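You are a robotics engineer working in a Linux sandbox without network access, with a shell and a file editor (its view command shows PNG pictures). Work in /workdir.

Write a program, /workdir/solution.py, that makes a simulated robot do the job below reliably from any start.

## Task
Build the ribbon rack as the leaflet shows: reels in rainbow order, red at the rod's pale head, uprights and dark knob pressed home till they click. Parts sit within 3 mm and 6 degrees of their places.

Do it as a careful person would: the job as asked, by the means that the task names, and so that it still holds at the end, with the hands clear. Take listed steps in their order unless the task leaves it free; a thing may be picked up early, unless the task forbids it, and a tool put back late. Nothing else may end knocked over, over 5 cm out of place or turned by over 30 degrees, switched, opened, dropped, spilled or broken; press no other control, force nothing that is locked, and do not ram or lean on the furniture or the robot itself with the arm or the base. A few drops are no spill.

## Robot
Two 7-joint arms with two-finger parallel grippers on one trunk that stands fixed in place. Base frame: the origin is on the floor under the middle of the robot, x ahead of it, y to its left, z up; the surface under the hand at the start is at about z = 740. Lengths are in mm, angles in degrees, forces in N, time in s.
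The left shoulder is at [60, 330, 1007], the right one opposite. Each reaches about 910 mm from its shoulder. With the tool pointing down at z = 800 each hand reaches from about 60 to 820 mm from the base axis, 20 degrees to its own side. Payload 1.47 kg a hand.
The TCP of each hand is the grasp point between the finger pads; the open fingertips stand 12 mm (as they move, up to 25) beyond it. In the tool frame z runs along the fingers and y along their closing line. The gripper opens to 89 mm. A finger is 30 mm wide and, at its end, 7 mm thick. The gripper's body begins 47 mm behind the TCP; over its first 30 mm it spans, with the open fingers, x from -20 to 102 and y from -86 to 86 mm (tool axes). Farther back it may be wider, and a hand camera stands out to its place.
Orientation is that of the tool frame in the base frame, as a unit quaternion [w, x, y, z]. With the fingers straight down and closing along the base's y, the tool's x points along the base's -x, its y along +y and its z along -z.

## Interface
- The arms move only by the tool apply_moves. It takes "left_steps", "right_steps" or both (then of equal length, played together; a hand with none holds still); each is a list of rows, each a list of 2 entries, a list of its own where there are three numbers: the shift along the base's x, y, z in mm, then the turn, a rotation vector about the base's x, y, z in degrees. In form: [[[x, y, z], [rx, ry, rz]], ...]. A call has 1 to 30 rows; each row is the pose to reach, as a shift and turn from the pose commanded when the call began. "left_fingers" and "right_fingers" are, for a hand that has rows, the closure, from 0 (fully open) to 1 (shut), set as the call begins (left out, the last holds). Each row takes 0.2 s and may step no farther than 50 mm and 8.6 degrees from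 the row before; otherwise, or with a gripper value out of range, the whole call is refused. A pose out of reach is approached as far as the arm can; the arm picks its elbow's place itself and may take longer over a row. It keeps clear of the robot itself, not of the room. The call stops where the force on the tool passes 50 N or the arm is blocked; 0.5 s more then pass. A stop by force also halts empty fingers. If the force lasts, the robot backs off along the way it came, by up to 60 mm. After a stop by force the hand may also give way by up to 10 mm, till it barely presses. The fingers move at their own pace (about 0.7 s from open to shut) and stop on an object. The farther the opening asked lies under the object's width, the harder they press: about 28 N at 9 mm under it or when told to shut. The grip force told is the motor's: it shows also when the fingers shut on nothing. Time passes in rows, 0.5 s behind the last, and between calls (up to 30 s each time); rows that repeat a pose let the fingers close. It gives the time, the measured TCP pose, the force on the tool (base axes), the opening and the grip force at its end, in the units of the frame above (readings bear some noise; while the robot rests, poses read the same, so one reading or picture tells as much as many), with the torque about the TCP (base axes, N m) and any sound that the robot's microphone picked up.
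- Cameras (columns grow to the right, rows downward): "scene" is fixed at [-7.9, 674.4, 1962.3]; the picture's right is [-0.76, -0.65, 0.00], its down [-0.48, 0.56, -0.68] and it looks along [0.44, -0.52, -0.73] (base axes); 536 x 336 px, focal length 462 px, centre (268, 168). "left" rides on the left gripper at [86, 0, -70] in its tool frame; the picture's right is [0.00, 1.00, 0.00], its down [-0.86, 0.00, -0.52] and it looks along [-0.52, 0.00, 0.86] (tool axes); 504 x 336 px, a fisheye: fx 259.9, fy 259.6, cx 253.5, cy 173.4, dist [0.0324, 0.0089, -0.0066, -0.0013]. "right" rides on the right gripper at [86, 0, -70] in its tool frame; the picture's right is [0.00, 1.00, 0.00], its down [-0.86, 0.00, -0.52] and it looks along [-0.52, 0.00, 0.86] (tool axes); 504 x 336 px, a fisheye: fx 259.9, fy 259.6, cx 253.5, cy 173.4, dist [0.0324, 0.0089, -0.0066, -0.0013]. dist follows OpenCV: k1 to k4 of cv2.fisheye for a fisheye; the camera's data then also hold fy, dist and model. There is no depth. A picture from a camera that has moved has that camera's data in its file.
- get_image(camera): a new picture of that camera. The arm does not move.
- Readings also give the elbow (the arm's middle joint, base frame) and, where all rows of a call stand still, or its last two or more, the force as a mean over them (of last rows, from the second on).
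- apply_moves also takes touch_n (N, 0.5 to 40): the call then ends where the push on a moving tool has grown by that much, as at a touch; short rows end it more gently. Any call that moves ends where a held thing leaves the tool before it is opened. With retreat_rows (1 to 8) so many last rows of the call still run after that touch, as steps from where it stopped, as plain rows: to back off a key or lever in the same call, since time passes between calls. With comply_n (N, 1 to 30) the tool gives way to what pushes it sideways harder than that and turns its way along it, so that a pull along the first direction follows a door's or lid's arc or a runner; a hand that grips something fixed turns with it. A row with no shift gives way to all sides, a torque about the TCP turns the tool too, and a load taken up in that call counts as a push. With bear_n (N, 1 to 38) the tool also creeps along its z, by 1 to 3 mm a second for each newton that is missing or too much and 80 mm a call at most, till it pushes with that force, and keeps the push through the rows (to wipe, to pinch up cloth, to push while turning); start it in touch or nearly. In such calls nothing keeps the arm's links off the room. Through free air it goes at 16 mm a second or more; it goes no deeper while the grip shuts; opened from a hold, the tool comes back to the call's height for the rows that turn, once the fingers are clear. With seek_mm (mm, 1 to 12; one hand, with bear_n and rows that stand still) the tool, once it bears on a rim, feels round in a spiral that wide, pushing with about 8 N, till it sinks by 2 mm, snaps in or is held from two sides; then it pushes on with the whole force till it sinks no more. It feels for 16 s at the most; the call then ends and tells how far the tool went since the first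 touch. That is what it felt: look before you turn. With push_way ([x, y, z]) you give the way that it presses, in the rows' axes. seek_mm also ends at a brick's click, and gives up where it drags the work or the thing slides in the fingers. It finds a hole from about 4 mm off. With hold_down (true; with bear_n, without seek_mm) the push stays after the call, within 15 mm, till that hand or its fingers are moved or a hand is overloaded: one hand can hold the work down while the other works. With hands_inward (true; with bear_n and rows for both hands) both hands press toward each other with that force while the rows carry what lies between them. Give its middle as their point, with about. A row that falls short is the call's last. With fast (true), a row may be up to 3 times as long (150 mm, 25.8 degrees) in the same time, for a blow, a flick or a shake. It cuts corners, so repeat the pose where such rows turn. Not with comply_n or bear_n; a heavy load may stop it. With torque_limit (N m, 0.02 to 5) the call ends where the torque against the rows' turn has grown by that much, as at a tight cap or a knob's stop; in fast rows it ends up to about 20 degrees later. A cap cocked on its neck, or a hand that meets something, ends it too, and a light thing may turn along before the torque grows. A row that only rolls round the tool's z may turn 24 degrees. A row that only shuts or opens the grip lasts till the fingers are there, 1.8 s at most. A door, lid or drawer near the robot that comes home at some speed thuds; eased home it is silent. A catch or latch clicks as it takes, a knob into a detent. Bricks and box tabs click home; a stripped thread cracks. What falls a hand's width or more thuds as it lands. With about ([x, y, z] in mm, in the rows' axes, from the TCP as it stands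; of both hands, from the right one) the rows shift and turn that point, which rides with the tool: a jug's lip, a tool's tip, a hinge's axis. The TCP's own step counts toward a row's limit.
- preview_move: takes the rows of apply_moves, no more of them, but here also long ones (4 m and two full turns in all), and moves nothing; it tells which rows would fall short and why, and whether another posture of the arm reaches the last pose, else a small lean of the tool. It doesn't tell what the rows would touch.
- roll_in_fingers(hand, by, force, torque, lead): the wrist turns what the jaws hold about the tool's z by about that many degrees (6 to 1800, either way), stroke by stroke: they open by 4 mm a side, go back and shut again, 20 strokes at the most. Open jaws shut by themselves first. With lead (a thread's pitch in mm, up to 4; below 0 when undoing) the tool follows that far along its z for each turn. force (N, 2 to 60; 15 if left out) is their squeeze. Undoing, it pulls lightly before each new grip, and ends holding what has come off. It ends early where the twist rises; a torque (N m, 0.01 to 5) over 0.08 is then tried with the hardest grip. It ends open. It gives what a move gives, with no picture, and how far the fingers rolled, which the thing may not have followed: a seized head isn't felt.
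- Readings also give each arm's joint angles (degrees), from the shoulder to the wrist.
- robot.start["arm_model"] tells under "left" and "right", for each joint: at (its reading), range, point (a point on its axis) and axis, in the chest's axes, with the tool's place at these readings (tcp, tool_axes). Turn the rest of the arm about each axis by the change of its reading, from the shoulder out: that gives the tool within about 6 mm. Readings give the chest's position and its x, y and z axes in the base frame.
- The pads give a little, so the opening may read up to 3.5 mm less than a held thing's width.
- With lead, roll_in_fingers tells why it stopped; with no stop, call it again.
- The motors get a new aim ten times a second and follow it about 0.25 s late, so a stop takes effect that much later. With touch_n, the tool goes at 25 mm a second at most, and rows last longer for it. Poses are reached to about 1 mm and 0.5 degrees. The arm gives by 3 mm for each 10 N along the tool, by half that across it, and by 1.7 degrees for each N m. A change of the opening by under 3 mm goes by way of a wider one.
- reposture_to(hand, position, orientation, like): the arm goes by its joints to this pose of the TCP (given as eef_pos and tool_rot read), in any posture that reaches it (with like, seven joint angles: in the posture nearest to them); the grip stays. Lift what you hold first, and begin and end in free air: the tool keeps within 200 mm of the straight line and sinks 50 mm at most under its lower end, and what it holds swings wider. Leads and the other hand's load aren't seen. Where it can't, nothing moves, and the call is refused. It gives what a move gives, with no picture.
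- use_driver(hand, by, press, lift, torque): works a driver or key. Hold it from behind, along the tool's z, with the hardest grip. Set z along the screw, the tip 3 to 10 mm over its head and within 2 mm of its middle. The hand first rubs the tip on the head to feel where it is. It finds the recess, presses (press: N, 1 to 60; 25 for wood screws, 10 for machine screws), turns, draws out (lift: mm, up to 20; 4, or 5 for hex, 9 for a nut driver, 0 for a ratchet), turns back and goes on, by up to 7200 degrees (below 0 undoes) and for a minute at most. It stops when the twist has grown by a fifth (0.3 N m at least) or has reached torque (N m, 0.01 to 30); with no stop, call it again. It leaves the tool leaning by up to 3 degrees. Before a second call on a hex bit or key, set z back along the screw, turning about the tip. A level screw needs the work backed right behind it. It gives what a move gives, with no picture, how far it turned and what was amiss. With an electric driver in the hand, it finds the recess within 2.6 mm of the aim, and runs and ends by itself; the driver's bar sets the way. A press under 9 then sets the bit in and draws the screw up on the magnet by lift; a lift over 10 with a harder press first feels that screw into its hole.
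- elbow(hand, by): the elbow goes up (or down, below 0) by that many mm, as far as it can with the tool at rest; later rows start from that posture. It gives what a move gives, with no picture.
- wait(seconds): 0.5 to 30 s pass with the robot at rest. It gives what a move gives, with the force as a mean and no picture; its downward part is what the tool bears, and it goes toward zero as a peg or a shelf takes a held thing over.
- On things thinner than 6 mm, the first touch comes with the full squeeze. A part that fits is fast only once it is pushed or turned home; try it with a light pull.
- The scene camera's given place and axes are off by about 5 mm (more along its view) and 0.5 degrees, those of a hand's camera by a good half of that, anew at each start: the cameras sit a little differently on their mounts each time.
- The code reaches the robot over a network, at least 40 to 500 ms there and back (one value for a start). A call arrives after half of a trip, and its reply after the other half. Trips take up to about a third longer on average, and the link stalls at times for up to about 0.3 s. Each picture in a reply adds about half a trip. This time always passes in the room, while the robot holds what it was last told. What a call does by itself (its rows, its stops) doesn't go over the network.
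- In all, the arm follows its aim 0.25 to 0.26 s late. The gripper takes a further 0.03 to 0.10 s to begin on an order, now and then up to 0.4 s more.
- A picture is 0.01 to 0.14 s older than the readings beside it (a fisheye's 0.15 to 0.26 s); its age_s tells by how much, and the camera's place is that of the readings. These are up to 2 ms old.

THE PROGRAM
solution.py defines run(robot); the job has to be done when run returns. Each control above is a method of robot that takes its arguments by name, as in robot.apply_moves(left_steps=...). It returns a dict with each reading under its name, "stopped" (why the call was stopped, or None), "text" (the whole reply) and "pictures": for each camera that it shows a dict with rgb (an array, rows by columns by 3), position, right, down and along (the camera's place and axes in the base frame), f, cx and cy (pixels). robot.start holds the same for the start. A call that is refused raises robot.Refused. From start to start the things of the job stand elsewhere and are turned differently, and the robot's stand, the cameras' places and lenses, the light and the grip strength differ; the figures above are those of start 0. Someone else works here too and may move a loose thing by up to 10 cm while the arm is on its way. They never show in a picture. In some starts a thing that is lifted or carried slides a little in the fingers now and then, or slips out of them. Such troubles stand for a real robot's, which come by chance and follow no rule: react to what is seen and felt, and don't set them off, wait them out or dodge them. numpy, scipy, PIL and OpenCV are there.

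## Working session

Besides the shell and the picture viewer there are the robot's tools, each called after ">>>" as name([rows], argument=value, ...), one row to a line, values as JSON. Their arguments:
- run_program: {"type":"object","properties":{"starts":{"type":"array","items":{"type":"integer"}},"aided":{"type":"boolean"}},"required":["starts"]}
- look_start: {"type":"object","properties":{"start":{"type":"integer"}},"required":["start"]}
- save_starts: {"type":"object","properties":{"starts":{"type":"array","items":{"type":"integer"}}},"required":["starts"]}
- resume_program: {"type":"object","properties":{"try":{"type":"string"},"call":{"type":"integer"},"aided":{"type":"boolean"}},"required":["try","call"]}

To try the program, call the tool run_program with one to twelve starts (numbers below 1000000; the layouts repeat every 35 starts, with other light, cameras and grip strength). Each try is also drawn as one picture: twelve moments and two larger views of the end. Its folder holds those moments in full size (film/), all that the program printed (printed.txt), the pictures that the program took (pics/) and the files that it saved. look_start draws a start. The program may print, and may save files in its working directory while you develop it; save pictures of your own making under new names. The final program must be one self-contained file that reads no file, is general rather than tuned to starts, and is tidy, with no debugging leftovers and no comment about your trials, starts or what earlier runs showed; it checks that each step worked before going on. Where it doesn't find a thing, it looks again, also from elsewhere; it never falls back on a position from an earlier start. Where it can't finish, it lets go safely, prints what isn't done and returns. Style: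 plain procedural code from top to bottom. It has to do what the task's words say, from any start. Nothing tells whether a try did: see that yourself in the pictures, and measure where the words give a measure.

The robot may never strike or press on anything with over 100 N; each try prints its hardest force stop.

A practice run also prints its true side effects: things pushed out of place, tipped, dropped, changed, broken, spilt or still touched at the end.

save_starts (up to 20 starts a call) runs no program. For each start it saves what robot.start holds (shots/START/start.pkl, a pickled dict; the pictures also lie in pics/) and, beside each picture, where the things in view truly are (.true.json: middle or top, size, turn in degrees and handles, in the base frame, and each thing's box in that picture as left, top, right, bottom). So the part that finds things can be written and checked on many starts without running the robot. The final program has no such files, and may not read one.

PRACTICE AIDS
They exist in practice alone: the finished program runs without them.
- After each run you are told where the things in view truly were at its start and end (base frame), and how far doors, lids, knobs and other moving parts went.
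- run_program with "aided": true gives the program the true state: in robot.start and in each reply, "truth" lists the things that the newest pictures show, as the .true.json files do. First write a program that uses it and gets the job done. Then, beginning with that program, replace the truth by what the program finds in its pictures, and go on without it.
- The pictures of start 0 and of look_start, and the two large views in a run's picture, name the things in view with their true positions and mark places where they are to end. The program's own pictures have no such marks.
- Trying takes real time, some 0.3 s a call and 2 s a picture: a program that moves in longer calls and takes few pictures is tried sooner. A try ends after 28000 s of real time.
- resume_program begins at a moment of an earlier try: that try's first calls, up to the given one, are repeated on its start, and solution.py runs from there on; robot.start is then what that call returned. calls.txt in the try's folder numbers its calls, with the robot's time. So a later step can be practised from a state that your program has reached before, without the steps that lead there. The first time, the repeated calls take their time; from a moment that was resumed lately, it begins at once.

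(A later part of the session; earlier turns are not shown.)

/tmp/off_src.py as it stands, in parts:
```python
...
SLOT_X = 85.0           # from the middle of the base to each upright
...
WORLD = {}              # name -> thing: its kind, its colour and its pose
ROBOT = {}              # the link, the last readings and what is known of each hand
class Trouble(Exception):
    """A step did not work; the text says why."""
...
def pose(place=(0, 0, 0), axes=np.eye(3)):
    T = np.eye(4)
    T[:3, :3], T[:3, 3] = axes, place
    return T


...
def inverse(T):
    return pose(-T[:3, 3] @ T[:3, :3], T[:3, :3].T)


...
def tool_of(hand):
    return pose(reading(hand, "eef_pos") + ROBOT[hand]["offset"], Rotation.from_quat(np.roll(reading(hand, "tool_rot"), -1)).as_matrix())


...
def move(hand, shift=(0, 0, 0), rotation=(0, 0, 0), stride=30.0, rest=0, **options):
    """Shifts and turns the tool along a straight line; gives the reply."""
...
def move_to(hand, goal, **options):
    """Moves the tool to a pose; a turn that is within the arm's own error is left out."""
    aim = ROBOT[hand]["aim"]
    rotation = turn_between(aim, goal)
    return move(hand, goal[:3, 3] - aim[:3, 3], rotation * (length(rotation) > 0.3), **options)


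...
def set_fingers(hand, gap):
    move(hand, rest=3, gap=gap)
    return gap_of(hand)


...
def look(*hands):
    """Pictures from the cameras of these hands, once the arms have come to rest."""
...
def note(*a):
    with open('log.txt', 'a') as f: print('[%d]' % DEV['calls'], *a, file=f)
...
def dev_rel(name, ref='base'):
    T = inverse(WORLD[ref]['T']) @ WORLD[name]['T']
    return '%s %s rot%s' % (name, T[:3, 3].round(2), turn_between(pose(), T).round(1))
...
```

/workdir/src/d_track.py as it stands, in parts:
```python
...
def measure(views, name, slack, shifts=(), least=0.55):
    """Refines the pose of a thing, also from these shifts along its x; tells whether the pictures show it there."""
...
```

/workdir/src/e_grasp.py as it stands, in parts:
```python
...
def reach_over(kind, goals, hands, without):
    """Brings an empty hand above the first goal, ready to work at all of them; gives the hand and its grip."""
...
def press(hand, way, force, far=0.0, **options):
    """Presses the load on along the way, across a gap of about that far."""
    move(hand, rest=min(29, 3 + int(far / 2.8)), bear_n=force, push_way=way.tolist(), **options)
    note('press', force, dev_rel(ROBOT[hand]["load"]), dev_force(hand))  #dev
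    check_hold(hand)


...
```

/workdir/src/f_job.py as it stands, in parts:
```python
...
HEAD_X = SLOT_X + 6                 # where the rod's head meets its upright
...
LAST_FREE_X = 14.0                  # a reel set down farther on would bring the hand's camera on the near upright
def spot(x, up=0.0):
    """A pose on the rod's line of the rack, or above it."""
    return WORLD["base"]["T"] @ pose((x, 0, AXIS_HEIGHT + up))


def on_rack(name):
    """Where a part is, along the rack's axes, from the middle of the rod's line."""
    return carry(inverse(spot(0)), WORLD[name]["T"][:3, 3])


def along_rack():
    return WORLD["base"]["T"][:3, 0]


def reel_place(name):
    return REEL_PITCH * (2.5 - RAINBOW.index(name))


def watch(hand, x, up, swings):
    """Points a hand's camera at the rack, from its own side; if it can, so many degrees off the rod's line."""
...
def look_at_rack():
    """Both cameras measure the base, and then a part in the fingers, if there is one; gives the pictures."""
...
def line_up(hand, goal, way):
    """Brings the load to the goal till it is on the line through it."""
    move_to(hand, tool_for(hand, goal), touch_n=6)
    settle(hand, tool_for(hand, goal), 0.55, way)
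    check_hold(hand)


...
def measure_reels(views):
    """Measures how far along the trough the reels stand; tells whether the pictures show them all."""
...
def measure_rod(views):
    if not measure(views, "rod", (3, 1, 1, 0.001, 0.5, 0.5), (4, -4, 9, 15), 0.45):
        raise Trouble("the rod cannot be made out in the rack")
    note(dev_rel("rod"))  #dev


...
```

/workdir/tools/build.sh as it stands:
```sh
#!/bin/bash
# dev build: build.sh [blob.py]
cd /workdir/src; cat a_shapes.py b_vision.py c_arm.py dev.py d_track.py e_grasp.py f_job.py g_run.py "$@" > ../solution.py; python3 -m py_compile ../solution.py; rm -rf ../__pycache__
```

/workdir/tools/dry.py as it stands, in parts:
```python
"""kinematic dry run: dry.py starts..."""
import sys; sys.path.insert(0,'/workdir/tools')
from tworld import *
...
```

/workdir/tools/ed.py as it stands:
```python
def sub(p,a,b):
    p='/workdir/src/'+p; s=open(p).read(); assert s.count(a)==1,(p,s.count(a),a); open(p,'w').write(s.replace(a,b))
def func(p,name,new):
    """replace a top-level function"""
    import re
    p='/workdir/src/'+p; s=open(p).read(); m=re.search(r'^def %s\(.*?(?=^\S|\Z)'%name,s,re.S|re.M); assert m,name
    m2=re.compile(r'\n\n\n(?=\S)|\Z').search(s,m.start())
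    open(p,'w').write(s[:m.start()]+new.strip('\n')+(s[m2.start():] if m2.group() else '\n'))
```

```bash
cd /workdir; cat src/dev.py src/d_track.py src/e_grasp.py
```

```text
# ================================================================ development only
import pickle as _pk, time as _tm, sys as _sys
np.set_printoptions(precision=2, suppress=True, linewidth=200)
DEV = {'n': 0, 'calls': 0, 'truth': {}}
_call, _make_view = call, make_view
def call(name, **kw):
    r = _call(name, **kw)
    DEV['calls'] += 1
    t = [l for l in r['text'].split('\n') if not l.startswith(('left_', 'right_', 'left j', 'right j', 'clock', 'chest', 'truth', 'taken'))]
    if name != 'get_image' and (t or r['stopped']): note('   <%d' % DEV['calls'], name, ' | '.join(t)[:400], '||', r['stopped'] if r['stopped'] and r['stopped'] not in r['text'] else '')
    if r.get('truth'): DEV['truth'] = r['truth']
    return r
def make_view(hand, picture, hands):
    v = _make_view(hand, picture, hands)
    v['id'] = DEV['calls']
    if 'link' in ROBOT and ROBOT['link'] is not None:
        _pk.dump(dict(hand=hand, picture=picture, hands=hands, truth=DEV['truth'], state=dev_state()), open('v%03d.pkl' % DEV['calls'], 'wb'))
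    return v
def dev_state():
    return dict(calls=DEV['calls'], world={k: dict(v) for k, v in WORLD.items()}, robot={k: (dict(v) if k in HANDS else v) for k, v in ROBOT.items() if k not in ('link', 'readings', 'views')},
                readings={k: v for k, v in ROBOT['readings'].items() if k != 'pictures'})
def dev_load(st):
    WORLD.clear(); WORLD.update(st['world']); ROBOT.update(st['robot'])
    for h in HANDS: ROBOT[h].setdefault('offset', np.zeros(3))
    ROBOT.setdefault('clicks', 0)
    for h in HANDS: ROBOT[h].setdefault('ahead', []); ROBOT[h].setdefault('home', SEEDS[7])
    for w in WORLD.values():
        if w['kind'] in SOLIDS: w['solids'] = SOLIDS[w['kind']]
def dev_pose(T):
    return '%s x%s z%s' % (T[:3, 3].round(1), T[:3, 0].round(3).tolist(), T[:3, 2].round(3).tolist())
def note(*a):
    with open('log.txt', 'a') as f: print('[%d]' % DEV['calls'], *a, file=f)
def dev_save(tag):
    note('== saved', tag)
    _pk.dump(dev_state(), open('state_%s.pkl' % tag, 'wb'))
def dev_force(hand):
    return 'F%s T%s gap %.1f' % (reading(hand, 'wrist_force'), reading(hand, 'ft_torque'), gap_of(hand))
def dev_rel(name, ref='base'):
    T = inverse(WORLD[ref]['T']) @ WORLD[name]['T']
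    return '%s %s rot%s' % (name, T[:3, 3].round(2), turn_between(pose(), T).round(1))
def dev_resume(robot, blob):
    import base64, zlib
    st = _pk.loads(zlib.decompress(base64.b64decode(blob)))
    dev_load(st); ROBOT.update(link=robot, readings=robot.start if 'left_eef_pos' in robot.start else st['readings']); DEV['calls'] = st['calls']

def dev_report():
    note('END', ROBOT['readings'].get('clock'), 'cpu %.0f' % _tm.process_time())


# ---------------------------------------------------------------- keeping track of the things

def riders(name):
    return [key for key, item in WORLD.items() if item.get("on") == name]


def relocate(name, T):
    """Gives a thing a new pose; what sits on it goes along."""
    change = T @ inverse(WORLD[name]["T"])
    for key in [name] + riders(name):
        moved = change @ WORLD[key]["T"]
        WORLD[key]["T"] = pose(moved[:3, 3], Rotation.from_matrix(moved[:3, :3]).as_matrix())


def levelled(item):
    """The pose of a thing; set exactly level if one of its axes is all but upright."""
    T = item["T"]
    axis = T[:3, np.abs(T[2, :3]).argmax()]
    axis = axis * np.sign(axis[2])
    if angle_between(axis, Z) > 3 or item["kind"] in ("rod", "upright"):
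        return T
    return pose(T[:3, 3], twist(np.degrees(np.cross(axis, Z))) @ T[:3, :3])


def best_fit(views, name, starts, slack, reaches, enough, about=None):
    """Fits a thing from one pose after another, till a fit is good enough; gives the best and its quality."""
    known, results = WORLD[name]["T"], []
    for start in starts:
        item = dict(WORLD[name], T=start)
        fit(views, item, slack, reaches, [name], about=about)
        score = quality(views, item, [name])
        strangeness = 0.002 * (length(item["T"][:3, 3] - known[:3, 3]) + length(turn_between(known, item["T"])))
        results.append((score - strangeness, score, item["T"]))
        if score > enough:
            break
    _, score, T = max(results, key=lambda result: result[0])
    enough < 1 and note('fit', name, 'q %.2f' % score, len(results), 'by', T[:3, 3] - known[:3, 3], turn_between(known, T))  #dev
    return T, score


def measure(views, name, slack, shifts=(), least=0.55):
    """Refines the pose of a thing, also from these shifts along its x; tells whether the pictures show it there."""
    starts = [WORLD[name]["T"] @ pose(X * shift) for shift in (0,) + shifts]
    T, score = best_fit(views, name, starts, slack, (4, 3, 2, 1.5) if shifts else (6, 4, 3, 2, 1.5, 1.5), 0.72)
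    if score > least:
        relocate(name, T)
    return score > least


def survey_views(hands, attempt=0):
    """Pictures of the whole table; later attempts look from other places."""
    ahead, aside, tilt = ((500, 230, 28), (560, 330, 22), (430, 150, 36))[attempt % 3]
    for hand in hands:
        travel(hand, shifted(pointing(0, tilt), (ahead, 20 + aside * (1 if hand == "left" else -1), 1080)))
    return look(*hands)


def calibrate(hand, first):
    """Finds how the hand's camera sits on its mount, from views of the base from all sides."""
    side = 1 if hand == "left" else -1
    park(other_hand(hand))
    place = WORLD["base"]["T"][:3, 3] + (-30, 60 * side, 20)
    radial = heading(place - (60, 330 * side, 0))
    views = [first]
    for swing, tilts in ((-65 * side, (30, 40)), (0, (5, 15, 25)), (40 * side, (55, 45)), (65 * side, (30, 40))):
        if aim_camera(hand, place, 260, (radial + swing, radial + 0.8 * swing), tilts):
            views += look(hand)
    fit(views, WORLD["base"], FREE, (9, 7, 5, 4, 3, 2, 1.5, 1.5), calibrate=True)
    scores = [edge_score([view], WORLD["base"]) for view in views]
    note('calibrate', hand, ROBOT[hand]["mount"][:3, 3], turn_between(pose(), ROBOT[hand]["mount"]), np.array(scores), dev_pose(WORLD["base"]["T"]))  #dev
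    if len(views) < 4 or min(scores) < 0.5:
        ROBOT[hand]["mount"] = pose()
        return None
    return views


def find_all(views):
    """Finds the parts that are not known yet; tells whether none is missing."""
    loose = [(name, name, None) for name in ("holder", "cradle")] + [(colour, "reel", colour) for colour in RAINBOW]
    for name, kind, colour in loose + [("knob", "knob", None)]:
        item = None if name in WORLD else search(views, name, kind, colour)
        if item:
            WORLD[name] = dict(item, T=levelled(item))
    if "holder" in WORLD and "upright 1" not in WORLD:
        for name, x in (("upright 1", -28), ("upright 2", 28)):
            WORLD[name] = dict(thing("upright", WORLD["holder"]["T"] @ pose((x, 0, 58))), on="holder")
    if "cradle" in WORLD and "rod" not in WORLD:
        rods = [dict(thing("rod", WORLD["cradle"]["T"] @ turn(Z, angle) @ pose((80, 0, 25.5))), on="cradle") for angle in (0, 180)]
        WORLD["rod"] = max(rods, key=lambda rod: max(colour_score(view, rod)[0] for view in views))
    return all(name in WORLD for name in RAINBOW + ("holder", "cradle", "knob"))


def survey():
    """Calibrates both cameras and finds the board and all parts."""
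    seen = {}
    for attempt in range(6):
        views = survey_views(HANDS, attempt)
        board = find_board(views)
        if board:
            set_room(board)
            base = search(views, "base", "base", least=0.25)
            if base:
                WORLD["base"] = base
                for hand, view in zip(HANDS, views):
                    seen[hand] = seen.get(hand) or calibrate(hand, view)
                if all(seen.values()):
                    break
    else:
        raise Trouble("the board and the base were not found")
    base = dict(WORLD["base"])
    fit(seen["left"], base, FREE, (3, 2, 1.5), ["base"])
    ROBOT["left"]["offset"] = np.clip(WORLD["base"]["T"][:3, 3] - base["T"][:3, 3], -2, 2)
    note('offset', ROBOT["left"]["offset"])  #dev
    set_room(find_board(views) or board)
    WORLD["base"]["T"] = levelled(WORLD["base"])
    for attempt in range(1, 5):
        if find_all(views + seen["left"][1:] + seen["right"][1:] if attempt == 1 else views):
            find_heaps(seen["left"] + seen["right"])
            [note(k, dev_pose(w["T"])) for k, w in WORLD.items() if w["kind"] not in ("table", "leaflet", "walls", "heap")]  #dev
            return
        views = survey_views(HANDS, attempt)
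    raise Trouble("not all parts were found")


def find_again(views, name):
    """Looks for a thing that has been moved or dropped; tells whether it is found."""
    item, carried = WORLD[name], riders(name)
    aside = {key: WORLD.pop(key) for key in carried}
    found = search(views, name, item["kind"], item["colour"], 0.3 if carried else 0.5)
    WORLD.update(aside)
    if found:
        before = item["T"][:3, 0]

        def agreement(T):
            relocate(name, T)
            return sum(colour_score(view, WORLD[key])[0] for key in carried for view in views) + T[:3, 0] @ before / 2

        turns = (0, 180) if item["kind"] in ("base", "holder", "cradle") else (0,)
        relocate(name, max((levelled(found) @ turn(Z, angle) for angle in turns), key=agreement))
        item.pop("on", None)
        note('found again', name, dev_pose(item["T"]))  #dev
    return bool(found)


def take_stock(wanted):
    """Looks over the table again, from several places if need be, till the wanted things are found."""
    hands = [hand for hand in HANDS if not ROBOT[hand]["load"]]
    held = [ROBOT[hand]["load"] for hand in HANDS]
    names = [name for name, item in WORLD.items() if name not in held and item.get("on") != "base"
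             and item["kind"] not in ("board", "table", "leaflet", "walls", "heap")]
    views = []
    for attempt in range(4):
        views = survey_views(hands, attempt) + views[:2]
        for name in sorted(names, key=lambda name: "on" in WORLD[name]):
            item = WORLD[name]
            clear = [view for view in views if seen_share(view, item) > 0.4]
            if clear and not item.get("lost"):
                item["lost"] = not measure(clear, name, (2, 2, 2, 0.5, 0.5, 0.5), least=0.4)
            if item.get("lost"):
                item["lost"] = not find_again(views, name)
        if not any(WORLD[name].get("lost") for name in wanted):
            return
    raise Trouble("the %s is nowhere to be seen" % " and ".join(name for name in wanted if WORLD[name].get("lost")))


# ---------------------------------------------------------------- taking and carrying parts

def grips_of(kind):
    """The ways to hold a part in its place on the rack: tool pose in the part's frame, width, cost.

    The later ones of each kind are for a part that lies in an unusual way. Two kinds are no parts:
    "row" takes two reels where they meet, and "head" puts the shut fingertips against the rod's head.
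    """
    def tool(azimuth, tilt, camera_under, place):
        return shifted(pointing(azimuth, tilt, camera_under), place)

    either = (False, True)
    if kind == "base":
        return [(tool(azimuth, tilt, False, (x, 0, 47 + tilt / 8)), 44, tilt / 15 + abs(x) / 8)
                for azimuth in (0, 180) for tilt in (0, 15, 30) for x in (0, -25, 25)]
    if kind == "upright":
        return ([(tool(azimuth, tilt, under, (0, 0, 11 + tilt / 10)), 12, tilt / 15 + 2 * (not under))
                 for azimuth in (90, -90) for tilt in (0, 12, 24) for under in either]
                + [(tool(90 + 90 * side, tilt, True, (22.6 * side, 0, z)), 42, 40 + z)
                   for side in (-1, 1) for tilt in (38, 44) for z in (-4, 6)])
    if kind == "reel":
        return ([(turn(X, lean) @ tool(0, 40, True, (-15.5 - shallow, 0, 8)), 56, abs(lean) / 5 + shallow)
                 for lean in (0, -7, 7, -14, 14) for shallow in (0, 4)]
                + [(tool(0, 0, under, (-5, 0, 14)), 56, 15) for under in either])
    if kind == "knob":
        return ([(turn(X, lean) @ tool(0, 40, True, (-21, 0, 11)), 30, abs(lean) / 10) for lean in (0, -15, 15, -30, 30)]
                + [(tool(0, 0, under, (-8, 0, 17)), 30, 15) for under in either])
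    if kind == "row":
        return [(turn(X, lean) @ tool(0, 0, under, (0, 0, 16)), 56, abs(lean) / 5) for lean in (0, -12, 12) for under in either]
    if kind == "head":
        return [(turn(X, lean) @ pointing(180, tilt) @ pose((-15, 0, -finger_reach(0))), 0, abs(lean) / 10 + abs(tilt - 30) / 10)
                for lean in (0, -15, 15, -30, 30) for tilt in (45, 30, 15)]
    return [(turn(X, lean) @ tool(180, tilt, False, (-46, 0, z)), 10, abs(lean) / 10 + abs(tilt - 30) / 10 + z - 13)
            for lean in (0, -15, 15) for tilt in (45, 30, 15) for z in (13, 19)]


def symmetries_of(kind):
    flips = [pose(), turn(Z, 180)] if kind in ("base", "upright", "reel") else [pose()]
    return [flip @ turn(X, roll) for flip in flips for roll in range(0, 360, 360 if kind in ("base", "upright") else 10)]


def way_out(tool):
    """Up, as nearly as the fingers can go without moving sideways."""
    return unit(Z - tool[:3, 1] * tool[2, 1])


def room_cost(tools, gaps, without):
    """The cost of a tight fit of the hand at these poses; over 1000 where it would hit something other than cloth."""
    soft = [name for name, item in WORLD.items() if item["kind"] == "heap"]
    cost = np.zeros(len(tools))
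    for gap in gaps:
        fingers, hand = hand_room(tools, gap, without + soft)
        loose = hand_room(tools, gap, without + soft + ["board", "table", "base", "holder", "cradle"])[0]
        cloth = sum(np.maximum(0, 12 - room) for room in hand_room(tools, gap, set(WORLD) - set(soft)))
        cost = np.maximum(cost, 1000 * (np.minimum(fingers, hand - 2) < 0.8) + np.maximum(0, 12 - hand) ** 2 / 8
                          + np.maximum(0, 7 - loose) ** 2 / 3 + np.maximum(0, 2.4 - fingers) * 4 + cloth / 2)
    return cost


def goal_costs(hand, kind, goals, without):
    """For each grip of a kind of part, the joint angles that hold it at the goals, and the cost of that."""
    grips = grips_of(kind)
    chains = [[goal @ grip for goal in goals] for grip, _, _ in grips]
    joints, costs = postures(hand, chains, without, SEEDS[7], alone=True)
    return joints, costs + [cost + room_cost(chain, [width + 8], without).max() for chain, (_, width, cost) in zip(chains, grips)]


def plan_grasp(name, goals, hands):
    """The best way to take the part where it lies and bring it to the goals; hands gives a handicap for each hand."""
    item, best = WORLD[name], {"cost": 1000}
    grips = grips_of(item["kind"])
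    for hand, handicap in hands.items():
        if handicap + 5 > best["cost"]:
            continue
        ends, end_costs = goal_costs(hand, item["kind"], goals, [name])
        for k in np.argsort(end_costs):
            if end_costs[k] + handicap + 5 > best["cost"]:
                break
            grip, width, _ = grips[k]
            tools = [item["T"] @ symmetry @ grip for symmetry in symmetries_of(item["kind"])]
            tools = [tool for tool in tools if tool[2, 2] < -0.3]
            if not tools:
                continue
            costs = np.maximum(room_cost(tools, [width, width + 16], [name]),
                               room_cost([shifted(tool, 25 * way_out(tool)) for tool in tools], [width + 16], [name]))
            chains = [[shifted(tool, 60 * way_out(tool)), tool] for tool, cost in zip(tools, costs) if cost < 1000]
            if chains:
                joints, reach_costs = postures(hand, chains, [name], ends[k, 0], alone=True)
                reach_costs += 3 * (arms_apart(hand, joints[:, 0], [joints_of(other_hand(hand))]) < 20)
                costs = costs[costs < 1000] + reach_costs + end_costs[k] + handicap
                i = costs.argmin()
                if costs[i] < best["cost"]:
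                    best = {"cost": costs[i], "hand": hand, "grip": grip, "width": width,
                            "tool": chains[i][1], "joints": joints[i], "ends": ends[k]}
    note('plan', name, '%.1f' % best["cost"], best.get("hand"), best.get("width"))  #dev
    if best["cost"] >= 1000:
        raise Trouble("no hand can take the %s where it lies" % name)
    return best


def take(name, goals, hands):
    """Picks a part up, unless it is held already; gives the hand that holds it."""
    for hand in HANDS:
        if ROBOT[hand]["load"] == name:
            return hand
    if WORLD[name].get("lost"):
        raise Trouble("the %s is not where it was" % name)
    plan = plan_grasp(name, goals, hands)
    hand, grip, width, tool = (plan[key] for key in ("hand", "grip", "width", "tool"))
    WORLD[name]["T"] = tool @ inverse(grip)
    make_way(hand, [*np.linspace(joints_of(hand), plan["joints"][0], 5)[1:],
                    *np.linspace(plan["joints"][1], plan["ends"][0], 5), *plan["ends"]])
    travel(hand, shifted(tool, 60 * way_out(tool)), plan["joints"][0])
    set_fingers(hand, width + 16)
    if not measure(look(hand), name, (5, 5, 5, 0.3, 0.3, 0.3), least=0.5):
        raise Trouble("the %s is not where it was" % name)
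    tool = WORLD[name]["T"] @ grip
    move_to(hand, shifted(tool, 30 * way_out(tool)))
    move_to(hand, shifted(tool, 1.5 * way_out(tool)), touch_n=6)
    if length(place_of(hand) - tool[:3, 3]) > 6:
        raise Trouble("the fingers met something on the way to the %s" % name)
    settle(hand, tool, 1.3)
    if abs(set_fingers(hand, max(0, width - 14)) - width + 1) > 3.5:
        raise Trouble("the fingers missed the %s" % name)
    held = inverse(tool_of(hand)) @ WORLD[name]["T"]
    held[1, 3] = inverse(grip)[1, 3]    # the fingers bring the part to their middle
    ROBOT[hand].update(load=name, grip=held, width=gap_of(hand), origin=(WORLD[name]["T"], WORLD[name].pop("on", None)))
    note('closed', dev_force(hand), tool_of(hand)[:3, 3] - tool[:3, 3])  #dev
    move(hand, 85 * way_out(tool), stride=15)
    check_hold(hand)
    ROBOT[hand]["ahead"] = list(plan["ends"])
    return hand


def bring(hand, goal):
    """Carries the load to the goal, in the posture that was planned for the work there."""
    make_way(hand, ROBOT[hand]["ahead"])
    travel(hand, tool_for(hand, goal), ROBOT[hand]["ahead"][0])
    check_hold(hand)


def reach_over(kind, goals, hands, without):
    """Brings an empty hand above the first goal, ready to work at all of them; gives the hand and its grip."""
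    options = [(cost, hand, grip, joints) for hand in hands
               for (grip, _, _), joints, cost in zip(grips_of(kind), *goal_costs(hand, kind, goals, without))]
    cost, hand, grip, joints = min(options, key=lambda option: option[0])
    if cost > 1000:
        raise Trouble("no hand has room at the rack")
    make_way(hand, joints)
    travel(hand, shifted(goals[0] @ grip, Z * 70), joints[0])
    ROBOT[hand]["ahead"] = list(joints)
    return hand, grip


def check_hold(hand):
    if not holding(hand):
        raise Trouble("the %s left the fingers" % ROBOT[hand]["load"])


def tool_for(hand, goal):
    """The tool pose that brings the load to the goal."""
    return goal @ inverse(ROBOT[hand]["grip"])


def measure_load(hand, views):
    """Measures how the part lies in the fingers; it may have slid or turned there."""
    check_hold(hand)
    name, tool = ROBOT[hand]["load"], tool_of(hand)
    known = WORLD[name]["T"]
    ways = [-way_out(tool), tool[:3, 2], unit(tool[:3, 2] - tool[:3, 0]), unit(tool[:3, 2] + tool[:3, 0])]
    starts = [known] + [shifted(known, way * far) for way in ways for far in (7, 14, 21)]
    starts += [tool @ turn(Y, sign * angle) @ inverse(tool) @ known for angle in (4, 8, 16, 25, 35, 45) for sign in (1, -1)]
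    slack = (8, 2, 8, 1, 5, 1) if name == "rod" else PINCHED
    T, score = best_fit(views, name, starts, slack, (8, 5, 3, 2, 1.5, 1.5), 0.64, tool)
    if score < 0.5:
        raise Trouble("the %s cannot be made out in the fingers" % name)
    WORLD[name]["T"], ROBOT[hand]["grip"] = T, inverse(tool) @ T


def press(hand, way, force, far=0.0, **options):
    """Presses the load on along the way, across a gap of about that far."""
    move(hand, rest=min(29, 3 + int(far / 2.8)), bear_n=force, push_way=way.tolist(), **options)
    note('press', force, dev_rel(ROBOT[hand]["load"]), dev_force(hand))  #dev
    check_hold(hand)


def release(hand, on, wider):
    """Opens the fingers by that much; the part now sits on the named thing, or on the table."""
    name = ROBOT[hand]["load"]
    ROBOT[hand].update(load=None, ahead=[])
    if on:
        WORLD[name]["on"] = on
    set_fingers(hand, ROBOT[hand]["width"] + wider)


def put_down(hand, goal, on=None):
    """Sets the load down at the goal, by feel, and lifts the hand off it."""
    travel(hand, tool_for(hand, shifted(goal, Z * 60)))
    move_to(hand, tool_for(hand, shifted(goal, Z * 35)), touch_n=6)
    settle(hand, tool_for(hand, shifted(goal, Z * 35)), 0.8, Z)
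    press(hand, -Z, 8, 45)
    release(hand, on, 16)
    move(hand, 70 * way_out(tool_of(hand)))
```

```bash
cd /workdir; cat src/f_job.py src/g_run.py
```

```text
# ---------------------------------------------------------------- the steps of the leaflet

HEAD_X = SLOT_X + 6                 # where the rod's head meets its upright
MOUTH_X = HEAD_X + ROD_LENGTH       # where the head is as the tip comes to the first hole
KNOB_X = HEAD_X - ROD_LENGTH + 1
LAST_FREE_X = 14.0                  # a reel set down farther on would bring the hand's camera on the near upright


def spot(x, up=0.0):
    """A pose on the rod's line of the rack, or above it."""
    return WORLD["base"]["T"] @ pose((x, 0, AXIS_HEIGHT + up))


def on_rack(name):
    """Where a part is, along the rack's axes, from the middle of the rod's line."""
    return carry(inverse(spot(0)), WORLD[name]["T"][:3, 3])


def along_rack():
    return WORLD["base"]["T"][:3, 0]


def reel_place(name):
    return REEL_PITCH * (2.5 - RAINBOW.index(name))


def watch(hand, x, up, swings):
    """Points a hand's camera at the rack, from its own side; if it can, so many degrees off the rod's line."""
    side = 1 if hand == "left" else -1
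    if gap_of(hand) < 80:
        set_fingers(hand, OPEN)
    ROBOT[hand]["ahead"] = []
    for far, angles in ((215, swings), (295, swings), (250, (40, 20, 60, 0, 80, 100))):
        azimuths = [heading(-side * along_rack()) + side * angle for angle in angles]
        if aim_camera(hand, spot(x, up)[:3, 3], far, azimuths, (55, 45), 18):
            return
    raise Trouble("the %s hand cannot look at the rack" % hand)


def look_at_rack():
    """Both cameras measure the base, and then a part in the fingers, if there is one; gives the pictures."""
    views = look(*HANDS)
    busy = [hand for hand in HANDS if ROBOT[hand]["load"]]
    for hand in busy:
        check_hold(hand)
    if not measure(views, "base", LEVEL):
        raise Trouble("the base is not where it was")
    for hand in busy:
        measure_load(hand, views)
    return views


def line_up(hand, goal, way):
    """Brings the load to the goal till it is on the line through it."""
    move_to(hand, tool_for(hand, goal), touch_n=6)
    settle(hand, tool_for(hand, goal), 0.55, way)
    check_hold(hand)


def check_room(hand, goal, without=()):
    """After a slide in the fingers, the hand may no longer fit where the load has to go."""
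    if np.min(hand_room([tool_for(hand, goal)], gap_of(hand), [ROBOT[hand]["load"], *without])) < 0.3:
        raise Trouble("the %s lies badly in the fingers" % ROBOT[hand]["load"])


def site_cost(T):
    """How hard the hardest step would be for the arms with the base at this pose."""
    parts = [name for name, item in WORLD.items() if item["kind"] in ("base", "upright", "reel", "rod", "knob")]
    jobs = (("left", "upright", [-SLOT_X]), ("right", "reel", [LAST_FREE_X]),
            ("left", "rod", [MOUTH_X + 15, MOUTH_X - 115]), ("right", "knob", [KNOB_X - 25]))
    return max(goal_costs(hand, kind, [T @ pose((x, 0, AXIS_HEIGHT)) for x in xs], parts)[1].min() for hand, kind, xs in jobs)


def free_places(name, stances):
    """Poses on the board where the thing has room, each with a cost for crowding and for the way there."""
    item, board = WORLD[name], WORLD["board"]["T"]
    points, found = skin(item["solids"], 15), []
    others = obstacles([name, "board", "table"])
    for stance in stances:
        for x in range(-200, 201, 20):
            for y in range(-100, 121, 20):
                T = board @ pose((x, y, 0)) @ stance
                placed = carry(T, points)
                room = distance(placed, others, 40.0).min()
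                if room > 12 and (np.abs(carry(inverse(board), placed)[:, :2]) < (355, 165)).all():
                    found.append(((40 - room) ** 2 / 40 + length(T[:3, 3] - item["T"][:3, 3]) / 60, T))
    return found


def set_base():
    """Leaves the base where it stands level and both arms can work on it; else moves it to such a place."""
    base = WORLD["base"]
    if base["T"][1, 0] < 0 and not any(ROBOT[hand]["load"] for hand in HANDS):
        base["T"] = base["T"] @ turn(Z, 180)
    stands = angle_between(base["T"][:3, 2], Z) < 1 and abs(base["T"][2, 3] - WORLD["board"]["T"][2, 3]) < 3
    if stands and site_cost(base["T"]) < 35:
        return
    sites = [(cost + length(T[:2, 3] - (640, 50)) / 25 + angle_between(T[:3, 0], Y) / 10, T)
             for cost, T in free_places("base", [turn(Z, angle) for angle in (0, -15, 15)])]
    sites = [(cost + site_cost(T), T) for cost, T in sorted(sites, key=lambda site: site[0])[:5]]
    cost, goal = min(sites, key=lambda site: site[0], default=(1000, None))
    note('site', cost, dev_pose(goal))  #dev
    if cost >= 1000:
        raise Trouble("there is no free place for the base")
    hand = take("base", [goal], {"left": 0, "right": 0})
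    put_down(hand, goal)
    base["T"] = goal
    watch(other_hand(hand), 0, 0, (35, 20, 50))
    look_at_rack()
    park(hand)


def fit_upright(name, x):
    """Presses an upright into its slot till it clicks; if need be, the shut fingertips press it home."""
    if WORLD[name].get("on") != "base":
        hand = take(name, [spot(x, 65), spot(x)], {"left": 0, "right": 25})
        bring(hand, spot(x, 65))
        watch(other_hand(hand), x, 20, (35, 20, 50))
        look_at_rack()
        check_room(hand, spot(x))
        move_to(hand, tool_for(hand, spot(x, 36)))
        clicks = ROBOT["clicks"]
        line_up(hand, spot(x, 19), Z)
        press(hand, -Z, 16, seek_mm=3)
        if ROBOT["clicks"] == clicks and on_rack(name)[2] > 9:
            raise Trouble("the %s did not find its slot" % name)
        release(hand, "base", 18)
        WORLD[name]["T"] = spot(x, 1)
        move(hand, Z * 55)
        if ROBOT["clicks"] == clicks:
            set_fingers(hand, 0)
            move(hand, rest=15, bear_n=25, push_way=[0, 0, -1])
            move(hand, Z * 30)
        if ROBOT["clicks"] == clicks:
            WORLD[name].pop("on")
            raise Trouble("the %s did not click into its slot" % name)
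        move(hand, Z * 15)
    measure(look_at_rack(), name, (3, 3, 3, 2, 2, 2))
    note(dev_rel(name))  #dev
    check_place(name, x)


def check_place(name, x):
    """Raises Trouble unless the part, as last measured, is at its place on the rack."""
    askew = angle_between(WORLD[name]["T"][:3, 0], along_rack())
    if length(on_rack(name) - (x, 0, 0.5)) > 3 or min(askew, 180 - askew) > 6:
        raise Trouble("the %s is not at its place" % name)


def measure_reels(views):
    """Measures how far along the trough the reels stand; tells whether the pictures show them all."""
    names = [name for name in RAINBOW[::-1] if WORLD[name].get("on") == "base"]
    for shifts in (range(-8, 9, 2), (0, -2, 2)):
        scores = []
        for name in names:
            starts = [spot(on_rack(name)[0] + shift) for shift in shifts]
            T, score = best_fit(views, name, starts, (1.5, 0.2, 0.3, 0.001, 0.1, 0.1), (2.5, 1.5), 1.0)
            scores.append(score)
            if score > 0.5:
                WORLD[name]["T"] = T
    note('reels', np.array([on_rack(name)[0] for name in names[::-1]]), np.array(scores[::-1]))  #dev
    return min(scores, default=1) > 0.5


def set_reel(name):
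    """Stands a reel in the trough; the first two are pushed to their places by the next."""
    number = RAINBOW.index(name)
    final = min(LAST_FREE_X, reel_place(name) + 1)
    above = spot(final - 10 * (number < 3), 75)
    hand = take(name, [above, spot(final)], {"right": 0})
    bring(hand, above)
    watch("left", -20, 45, (35, 20, 50))
    measure_reels(look_at_rack()[:1])
    before = on_rack(RAINBOW[number - 1])[0] if number else final + 28.5
    x = max(before - 28.5, (before - 12.5 - (SLOT_X - 6)) / 2)
    check_room(hand, spot(max(x, final)), RAINBOW)
    line_up(hand, spot(x, 62), Z)
    press(hand, -Z, 8, 62)
    if on_rack(name)[2] > 3.5:
        raise Trouble("the %s reel did not go down into the trough" % name)
    if 0 < number < 5:
        move(hand, Z * 3)
        if final - x > 4:
            move_to(hand, tool_for(hand, spot(final - 3, 2.5)), touch_n=8)
        settle(hand, tool_for(hand, spot(final, 2)), 0.8, Z)
        press(hand, -Z, 5)
    x = on_rack(name)[0]
    for other in RAINBOW[number::-1]:
        x = max(x + 25 * (other != name), on_rack(other)[0])
        WORLD[other]["T"] = spot(x)
    release(hand, "base", 13)
    move(hand, Z * 85)
    if not measure(look("left"), name, (3, 1, 1, 0.001, 1, 1), (-3, 3), 0.45):
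        WORLD[name].pop("on")
        raise Trouble("the %s reel does not stand in the trough" % name)


def thread_rod(hand):
    """Pushes the rod in lightly; the hand circles a little, so that the tip finds each hole. Tells whether it went in."""
    across = WORLD["base"]["T"][:3, 1:3]
    aim = tool_for(hand, spot(MOUTH_X, 1.2))[:3, 3]
    for _ in range(8):
        far = on_rack("rod")[0] - (MOUTH_X - 112)
        if far < 5:
            return True
        angles = np.radians(60) * np.arange(int(np.clip(far / 2.5, 6, 28)))
        circling = np.r_[1.5 * np.c_[np.cos(angles), np.sin(angles)], np.zeros((2, 2))]
        play(hand, [(across @ way, np.zeros(3)) for way in circling + (aim - place_of(hand)) @ across],
             bear_n=4, push_way=(-along_rack()).tolist())
        ROBOT[hand]["aim"] = tool_of(hand)
        note('thread', dev_rel('rod'), dev_force(hand))  #dev
        check_hold(hand)
        aim = aim + 0.3 * across @ (reading(hand, "wrist_force") @ across)
    return False


def start_rod():
    """Threads the rod as far as the fingers can hold it."""
    if WORLD["rod"].get("on") == "base":
        return
    hand = take("rod", [spot(MOUTH_X + 15), spot(MOUTH_X - 112)], {"left": 0})
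    bring(hand, spot(MOUTH_X + 15, 45))
    watch("right", 115, 5, (60, 45, 75))
    look_at_rack()
    check_room(hand, spot(MOUTH_X - 115))
    move_to(hand, tool_for(hand, spot(MOUTH_X + 12, 1)))
    look_at_rack()
    line_up(hand, spot(MOUTH_X + 4, 1), along_rack())
    if not thread_rod(hand):
        move(hand, along_rack() * (MOUTH_X + 15 - on_rack("rod")[0]), stride=10)
        raise Trouble("the rod does not go through the holes")
    release(hand, "base", 40)
    move(hand, Z * 55)


def measure_rod(views):
    if not measure(views, "rod", (3, 1, 1, 0.001, 0.5, 0.5), (4, -4, 9, 15), 0.45):
        raise Trouble("the rod cannot be made out in the rack")
    note(dev_rel("rod"))  #dev


def push_rod_home():
    """Pushes the rod on by its head till that meets the upright."""
    set_fingers("left", 0)
    hand, tips = reach_over("head", [spot(on_rack("rod")[0] + 28), spot(HEAD_X + 16)], ["left"], ["rod"])
    watch("right", 115, 5, (60, 45, 75))
    measure_rod(look_at_rack())
    move_to(hand, spot(on_rack("rod")[0] + 28, 30) @ tips)
    move_to(hand, spot(on_rack("rod")[0] + 28) @ tips, touch_n=6)
    move_to(hand, spot(HEAD_X + 16) @ tips, touch_n=6)
    pushed_to = (inverse(spot(0)) @ tool_of(hand) @ inverse(tips))[0, 3] - 16
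    WORLD["rod"]["T"] = spot(min(on_rack("rod")[0], max(HEAD_X, pushed_to)), 0.5)
    move(hand, along_rack() * 20 + Z * 20)
    measure_rod(look_at_rack())
    move(hand, Z * 50)
    ROBOT[hand]["ahead"] = []
    if on_rack("rod")[0] > HEAD_X + 2.5:
        raise Trouble("the rod did not go all the way through")


def fit_knob():
    """Presses the knob on the rod's tip till it clicks, while the left fingertips back the rod's head."""
    hand = take("knob", [spot(KNOB_X - 25), spot(KNOB_X)], {"right": 0})
    bring(hand, spot(KNOB_X - 30, 45))
    watch("left", -100, 25, (70, 55, 85))
    look_at_rack()
    check_room(hand, spot(KNOB_X))
    set_fingers("left", 0)
    _, tips = reach_over("head", [spot(HEAD_X + 16 + 20), spot(HEAD_X + 16)], ["left"], ["rod"])
    move_to("left", spot(HEAD_X + 16 + 10) @ tips)
    move_to("left", spot(HEAD_X + 16) @ tips, touch_n=3)
    clicks = ROBOT["clicks"]
    try:
        move_to(hand, tool_for(hand, spot(KNOB_X - 22, 0.5)))
        line_up(hand, spot(KNOB_X - 14, 0.5), along_rack())
        press(hand, along_rack(), 14, seek_mm=3)
        if ROBOT["clicks"] == clicks:
            press(hand, along_rack(), 22, 10)
        if ROBOT["clicks"] > clicks:
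            release(hand, "base", 20)
            WORLD["knob"]["T"] = spot(KNOB_X + 1, 0.5)
    finally:
        move(hand, -along_rack() * 28, stride=14)
        move("left", along_rack() * 20 + Z * 20)
        ROBOT["left"]["ahead"] = []
    if ROBOT["clicks"] == clicks:
        raise Trouble("the knob did not click on the rod")
    move(hand, Z * 60)
    move("left", Z * 60)


def best_slide(places):
    """Between which two reels to grip, and how far to slide them, to bring the row closest to its places."""
    wanted, options = np.array([reel_place(name) for name in RAINBOW]), []
    for joint in range(7):
        for shift in np.arange(-8, 8.1, 0.5):
            new = places.copy()
            new[max(joint - 1, 0):joint + 1] += shift
            for i in range(joint - 2, -1, -1):
                new[i] = max(new[i], new[i + 1] + 25) if shift > 0 else new[i]
            for i in range(joint + 1, 6):
                new[i] = min(new[i], new[i - 1] - 25) if shift < 0 else new[i]
            options.append((((new - wanted) ** 4).sum(), joint, shift))
    _, joint, shift = min(options)
    return places[joint] + 12.5 if joint < 6 else places[5] - 12.5, shift


def spread_reels():
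    """Slides reels that the rod has dragged along back to their places."""
    hand, grip = reach_over("row", [spot(0), spot(55), spot(-55)], HANDS, list(RAINBOW))
    set_fingers(hand, 70)
    watch(other_hand(hand), 0, 15, (65, 50, 80))
    for tolerance in np.linspace(1.5, 2.4, 8):
        if not measure_reels(look_at_rack()):
            raise Trouble("not all reels can be made out on the rod")
        places = np.array([on_rack(name)[0] for name in RAINBOW])
        if np.abs(places - [reel_place(name) for name in RAINBOW]).max() < tolerance:
            return park(hand)
        x, shift = best_slide(places)
        move_to(hand, spot(x) @ grip @ pose(-Z * 28))
        move_to(hand, spot(x) @ grip, touch_n=6)
        settle(hand, spot(x) @ grip, 0.8, along_rack())
        set_fingers(hand, 50)
        goal = place_of(hand) + along_rack() * shift
        for _ in range(4):
            rest = (goal - place_of(hand)) @ along_rack()
            if rest * np.sign(shift) > 0.5:
                move(hand, along_rack() * 0.8 * rest)
        note('slid', x, shift, goal - place_of(hand), dev_force(hand))  #dev
        set_fingers(hand, 70)
        move(hand, tool_of(hand)[:3, 2] * -70)
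    raise Trouble("the reels do not stay at their places")


def check_rack():
    """Looks at both ends of the finished rack."""
    watch("left", 70, 15, (65, 50, 80))
    watch("right", -70, 15, (65, 50, 80))
    views = look_at_rack()
    measure_rod(views)
    measure_reels(views)
    for name in ("upright 1", "upright 2", "knob"):
        if not measure(views, name, (2, 1, 1, 1, 1, 1), least=0.35):
            raise Trouble("the %s cannot be made out on the rack" % name)
        note(dev_rel(name))  #dev
    places = {"upright 1": -SLOT_X, "upright 2": SLOT_X, "rod": HEAD_X + 1, "knob": KNOB_X + 1}
    for name, x in list(places.items()) + [(name, reel_place(name)) for name in RAINBOW]:
        check_place(name, x)


# ---------------------------------------------------------------- the job

def recover(part, again):
    """Gets the hands clear after a trouble and finds the things again; a load that failed twice is put back."""
    for hand in HANDS:
        load = ROBOT[hand]["load"]
        if load and not holding(hand):
            WORLD[load].update(lost=True, T=pose())
            ROBOT[hand]["load"] = None
        elif not load and 5 < gap_of(hand) < OPEN - 12 and reading(hand, "grip_force") > 5:
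            set_fingers(hand, gap_of(hand) + 12)
        rise(hand, 150)
        if ROBOT[hand]["load"] and again:
            put_down(hand, *ROBOT[hand]["origin"])
        if not ROBOT[hand]["load"]:
            ROBOT[hand]["ahead"] = []
            set_fingers(hand, OPEN)
    take_stock(["base", part])


def persist(part, step, *arguments):
    """Does a step, in up to five tries."""
    had_load = False
    for attempt in range(5):
        try:
            if attempt:
                loaded = any(ROBOT[hand]["load"] for hand in HANDS)
                again, had_load = loaded and had_load, loaded and not had_load
                recover(part, again)
            return step(*arguments)
        except (Trouble, ROBOT["link"].Refused) as trouble:
            last = trouble
            print("Trouble with the %s: %s" % (part, trouble))
            note('TROUBLE', part, trouble)  #dev
    raise Trouble(str(last))


def clear_hands():
    """Sets down what is still held and takes both hands away."""
    for hand in HANDS:
        try:
            if ROBOT[hand]["load"] and holding(hand):
                rise(hand, 150)
                put_down(hand, *ROBOT[hand]["origin"])
            ROBOT[hand]["load"] = None
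            park(hand)
        except (Trouble, ROBOT["link"].Refused) as trouble:
            print("The %s hand is not clear: %s" % (hand, trouble))


def run(robot):
    connect(robot)
    steps = [("base", set_base), ("upright 2", fit_upright, "upright 2", SLOT_X), ("upright 1", fit_upright, "upright 1", -SLOT_X)]
    steps += [(name, set_reel, name) for name in RAINBOW]
    steps += [("rod", start_rod), ("rod", push_rod_home), ("knob", fit_knob), ("base", spread_reels), ("base", check_rack)]
    try:
        if "BLOB" in globals():  #dev
            dev_resume(robot, BLOB); steps = steps[len(steps) - ROBOT["left_over"]:]  #dev
        else:  #dev
            survey()  #dev
        #final survey()
        while steps:
            ROBOT["left_over"] = len(steps); dev_save('s%02d' % (14 - len(steps)))  #dev
            persist(*steps[0])
            steps.pop(0)
        print("The ribbon rack is built.")
    except (Trouble, robot.Refused) as trouble:
        print("Not done: %s; %s." % (", ".join("%s (%s)" % (step[1].__name__, step[0]) for step in steps), trouble))
    clear_hands()
    dev_report()  #dev
```

```bash
cd /workdir; cp -r src /tmp/src_bak3; cat > /tmp/e1.py <<'EOF'
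import sys; sys.path.insert(0,'/workdir/tools')
from ed import *
sub('f_job.py','''    final = min(LAST_FREE_X, reel_place(name) + 1)
''','''    final = min(LAST_FREE_X, reel_place("red") + 0.5 - 25 * number)
''')
sub('f_job.py','''    line_up(hand, spot(x, 62), Z)
    press(hand, -Z, 8, 62)
    if on_rack(name)[2] > 3.5:
        raise Trouble("the %s reel did not go down into the trough" % name)
''','''    for aside in (0, -2.5, 2.5):
        line_up(hand, spot(x + aside, 62), Z)
        press(hand, -Z, 8, 62)
        if on_rack(name)[2] < 3.5:
            break
        move(hand, Z * 5)
    else:
        raise Trouble("the %s reel did not go down into the trough" % name)
''')
func('f_job.py','push_rod_home','''
def push_rod_home():
    """Pushes the rod on by its head till that meets the upright."""
    set_fingers("left", 0)
    hand, tips = reach_over("head", [spot(on_rack("rod")[0] + 28), spot(HEAD_X + 16)], ["left"], ["rod"])
    watch("right", 115, 5, (60, 45, 75))
    measure_rod(look_at_rack())
    move_to(hand, spot(on_rack("rod")[0] + 28, 30) @ tips)
    move_to(hand, spot(on_rack("rod")[0] + 28) @ tips, touch_n=6)
    move_to(hand, spot(HEAD_X + 16) @ tips, touch_n=6)
    head = tool_of(hand) @ inverse(tips) @ pose(-16 * X)
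    WORLD["rod"]["T"] = spot(np.clip((inverse(spot(0)) @ head)[0, 3], HEAD_X, on_rack("rod")[0]), 0.5)
    move(hand, along_rack() * 20 + Z * 20)
    views = look_at_rack()
    move(hand, Z * 50)
    ROBOT[hand]["ahead"] = []
    measure_rod(views)
    note('pushed to', (inverse(spot(0)) @ head)[0, 3])  #dev
    if (inverse(spot(0)) @ head)[0, 3] > HEAD_X + 3 or on_rack("rod")[0] > HEAD_X + 6:
        raise Trouble("the rod did not go all the way through")
    WORLD["rod"]["T"] = spot(HEAD_X + 1, 0.5)
''')
sub('f_job.py','''    measure_rod(views)
    measure_reels(views)
''','''    measure_reels(views)
''')
sub('f_job.py','''"upright 2": SLOT_X, "rod": HEAD_X + 1, "knob"''','''"upright 2": SLOT_X, "knob"''')
sub('e_grasp.py','''    if not measure(look(hand), name, (5, 5, 5, 0.3, 0.3, 0.3), least=0.5):''','''    if not measure(look(hand), name, (5, 5, 5, 0.3, 0.3, 2 if name in ("rod", "base") else 0.3), least=0.5):''')
EOF
python3 /tmp/e1.py; tools/build.sh; cat tools/dry.py | head -150; ls runs | tail
```

```text
"""kinematic dry run: dry.py starts..."""
import sys; sys.path.insert(0,'/workdir/tools')
from tworld import *
from scipy.spatial.transform import Rotation
import time
def setup(s,verbose=False):
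    g=load('d_track.py','e_grasp.py','f_job.py','g_run.py'); G=type('G',(),{'__getattr__':lambda s,k:g[k]})()
    log=[]; g['note']=(print if verbose else lambda *a:None); g['dev_save']=lambda t:None; g['dev_report']=lambda:None; g['call']=g['_call']
    W,R=g['WORLD'],g['ROBOT']; st=Fake(s).start
    S={'width':None,'carry':None,'t':0}
    class L:
        class Refused(Exception): pass
        start=st
        J={h:np.array(st[h+'_joint angles'],float) for h in('left','right')}; gap={'left':89.,'right':89.}
        def reply(o,text=''):
            r={'text':text,'stopped':None}
            for h in o.J:
                p,Rm=G.arm_pose(h,o.J[h][None])[:2]
                r.update({h+'_eef_pos':p[0],h+'_tool_rot':np.roll(Rotation.from_matrix(Rm[0]).as_quat(),1),h+'_joint angles':o.J[h].copy(),h+'_finger_gap':o.gap[h],h+'_grip_force':0,h+'_wrist_force':[0,0,0],h+'_ft_torque':[0,0,0]})
            return r
        def track(o,h,Js,kind):
            ld=R[h]['load']; P,Rm=G.arm_pose(h,Js)[:2]
            if kind=='swing' and S.get('step'):
                room=G.path_room(h,Js[0],Js[-1],[ld] if ld else [])
                if room<6: log.append('tight %s %s %.0f (arms %.0f, ends %s) @%s'%(h,ld,room,G.arms_apart(h,Js,[o.J[G.other_hand(h)]]).min(),G.arms_apart(h,Js[[0,-1]],[o.J[G.other_hand(h)]]).round(),S.get('step')))
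            elif S.get('step'):
                room=G.arm_room(h,Js,[ld] if ld else [],[o.J[G.other_hand(h)]]).min()
                if room<3: log.append('armtight %s %.0f @%s'%(h,room,S.get('step')))
            if ld:
                c=np.array([G.carry(G.pose(p,r)@R[h]['grip'],(0,0,0)) for p,r in zip(P,Rm)])
                e=S.setdefault('c',{}).setdefault(ld,{'far':0,'top':0,'swings':0,'deg':0,'minx':1e9})
                e['far']+=G.length(np.diff(c,axis=0)).sum(); e['top']=max(e['top'],c[:,2].max()-749); e['minx']=min(e['minx'],c[:,0].min())
                if kind=='swing': e['swings']+=1; e['deg']+=np.abs(Js[-1]-Js[0]).max()
        def wait(o,**k): return o.reply()
        def reposture_to(o,hand,position,orientation,like):
            T=G.pose(position,Rotation.from_quat(np.roll(orientation,-1)).as_matrix())
            j,m=G.solve_arm(hand,T[None],np.array([like]),20)
            if m[0]>1: raise L.Refused('reach')
            S['t']+=1; o.track(hand,np.linspace(o.J[hand],j[0],12),'swing'); o.J[hand]=j[0]; return o.reply()
        def apply_moves(o,**k):
            h='left' if 'left_steps' in k else 'right'; text=''
            p,Rm=G.arm_pose(h,o.J[h][None])[:2]; T0=G.pose(p[0],Rm[0]); Js=[o.J[h]]; rows=k[h+'_steps']
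            if h+'_fingers' in k:
                want=89*(1-k[h+'_fingers']); o.gap[h]=max(want,S['width']) if S['width'] and want<o.gap[h] and want<S['width']-5 and S['hand']==h else want
                if o.gap[h]!=want: S['width']=None
            if 'bear_n' in k:
                ld=R[h]['load']; way=np.array(k['push_way'])
                far=G.on_rack(ld)[2] if way[2]<-.9 else min(50,2*len(rows)) if ld=='rod' else G.KNOB_X-G.on_rack(ld)[0]
                if way[2]<-.9 and (ld=='base' or G.length(G.on_rack(ld)[1:2])>10): far=35
                rows=[[way*far*u,[0,0,0]] for u in(.3,.6,1)]; text='heard: snap' if 'seek_mm' in k else ''
            for sh,ro in rows:
                j,m=G.solve_arm(h,G.pose(T0[:3,3]+sh,G.twist(np.array(ro,float))@T0[:3,:3])[None],Js[-1][None],8); Js.append(j[0])
            j,m=G.solve_arm(h,G.pose(T0[:3,3]+sh,G.twist(np.array(ro,float))@T0[:3,:3])[None],Js[-1][None],20); Js[-1]=j[0]
            if m[0]>1: log.append('short %s %.0f @%s'%(h,m[0],S.get('step')))
            o.track(h,np.array(Js),'rows'); o.J[h]=Js[-1]; return o.reply(text)
    link=L()
    def survey():
        keep=dict(R); tworld(g,s); R.update(keep); R['readings']=link.reply()
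        if s==9: W['base']['T']=W['base']['T']@G.turn(G.X,8)
        for h in link.J: R[h]['aim']=G.tool_of(h)
        G.survey_views(G.HANDS); G.park('left')
    pg=g['plan_grasp']
    def plan(name,goals,hands):
        p=pg(name,goals,hands)
        S['width'],S['hand']=p['width'],p['hand']; S.setdefault('cost',{})[name]=p['cost']
        return p
    ps=g['persist']
    def persist(part,step,*a):
        S['step']=step.__name__+' '+part
        if step.__name__=='spread_reels':
            for i,n in enumerate(G.RAINBOW): W[n]['T']=G.spot(G.reel_place(n))
        return ps(part,step,*a)
    g.update(survey=survey,plan_grasp=plan,persist=persist,look=lambda*h:[],measure=lambda*a,**k:True,measure_load=lambda*a:None,measure_reels=lambda*a:True,take_stock=lambda w:None,print=lambda*a:log.append(' '.join(map(str,a))))
    return g,link,S,log
if __name__=='__main__':
    allc=[]
    for s in map(int,sys.argv[1:]):
        g,link,S,log=setup(s); t=time.time(); g['run'](link)
        c=S.get('c',{}); allc+=[(k,v) for k,v in c.items()]
        print(s,'%.0fs'%(time.time()-t),[l[:100] for l in dict.fromkeys(log) if 'is built' not in l],'cost>35:',{k:round(v) for k,v in S['cost'].items() if v>35},'high:',{k:(v['swings'],round(v['top'])) for k,v in c.items() if v['swings']>2 or v['top']>175},'swings',S['t'],flush=True)
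    for kind in('upright','reel','rod','knob'):
        v=[e for k,e in allc if k.startswith(kind) or kind=='reel' and k in g['RAINBOW']]
        print(kind,{k:round(float(np.mean([e[k] for e in v])),1) for k in v[0]})
018_start11
018_start13
018_start14
018_start15
018_start17
018_start18
018_start29
018_start4
018_start6
018_start7
```

```bash
cd /workdir; cat > /tmp/e2.py <<'EOF'
import sys; sys.path.insert(0,'/workdir/tools')
from ed import *
func('f_job.py','measure_rod','''
def measure_rod(views):
    return measure(views, "rod", (3, 1, 1, 0.001, 0.5, 0.5), (4, -4, 9, 15), 0.45)
''')
sub('f_job.py','''    measure_rod(look_at_rack())
    move_to(hand, spot(on_rack("rod")[0] + 28, 30) @ tips)''','''    if not measure_rod(look_at_rack()):
        raise Trouble("the rod cannot be made out in the rack")
    move_to(hand, spot(on_rack("rod")[0] + 28, 30) @ tips)''')
sub('f_job.py','''    note('pushed to', (inverse(spot(0)) @ head)[0, 3])  #dev''','''    note('pushed to', (inverse(spot(0)) @ head)[0, 3], dev_rel("rod"))  #dev''')
EOF
python3 /tmp/e2.py; tools/build.sh; export OMP_NUM_THREADS=1 OPENBLAS_NUM_THREADS=1; python3 tools/dry.py 1; df -h /workdir | tail -1; du -sh runs
```

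```text
1 30s [] cost>35: {} high: {'yellow': (2, 216)} swings 59
upright {'far': 370.2, 'top': 150.7, 'swings': 1.5, 'deg': 35.3, 'minx': 681.0}
reel {'far': 525.0, 'top': 147.3, 'swings': 2.0, 'deg': 104.0, 'minx': 568.9}
rod {'far': 314.6, 'top': 110.2, 'swings': 1.0, 'deg': 9.6, 'minx': 552.0}
knob {'far': 405.8, 'top': 103.7, 'swings': 2.0, 'deg': 86.0, 'minx': 516.6}
/dev/vda        252G  2.9G   79G   4% /
1.4G	runs
```

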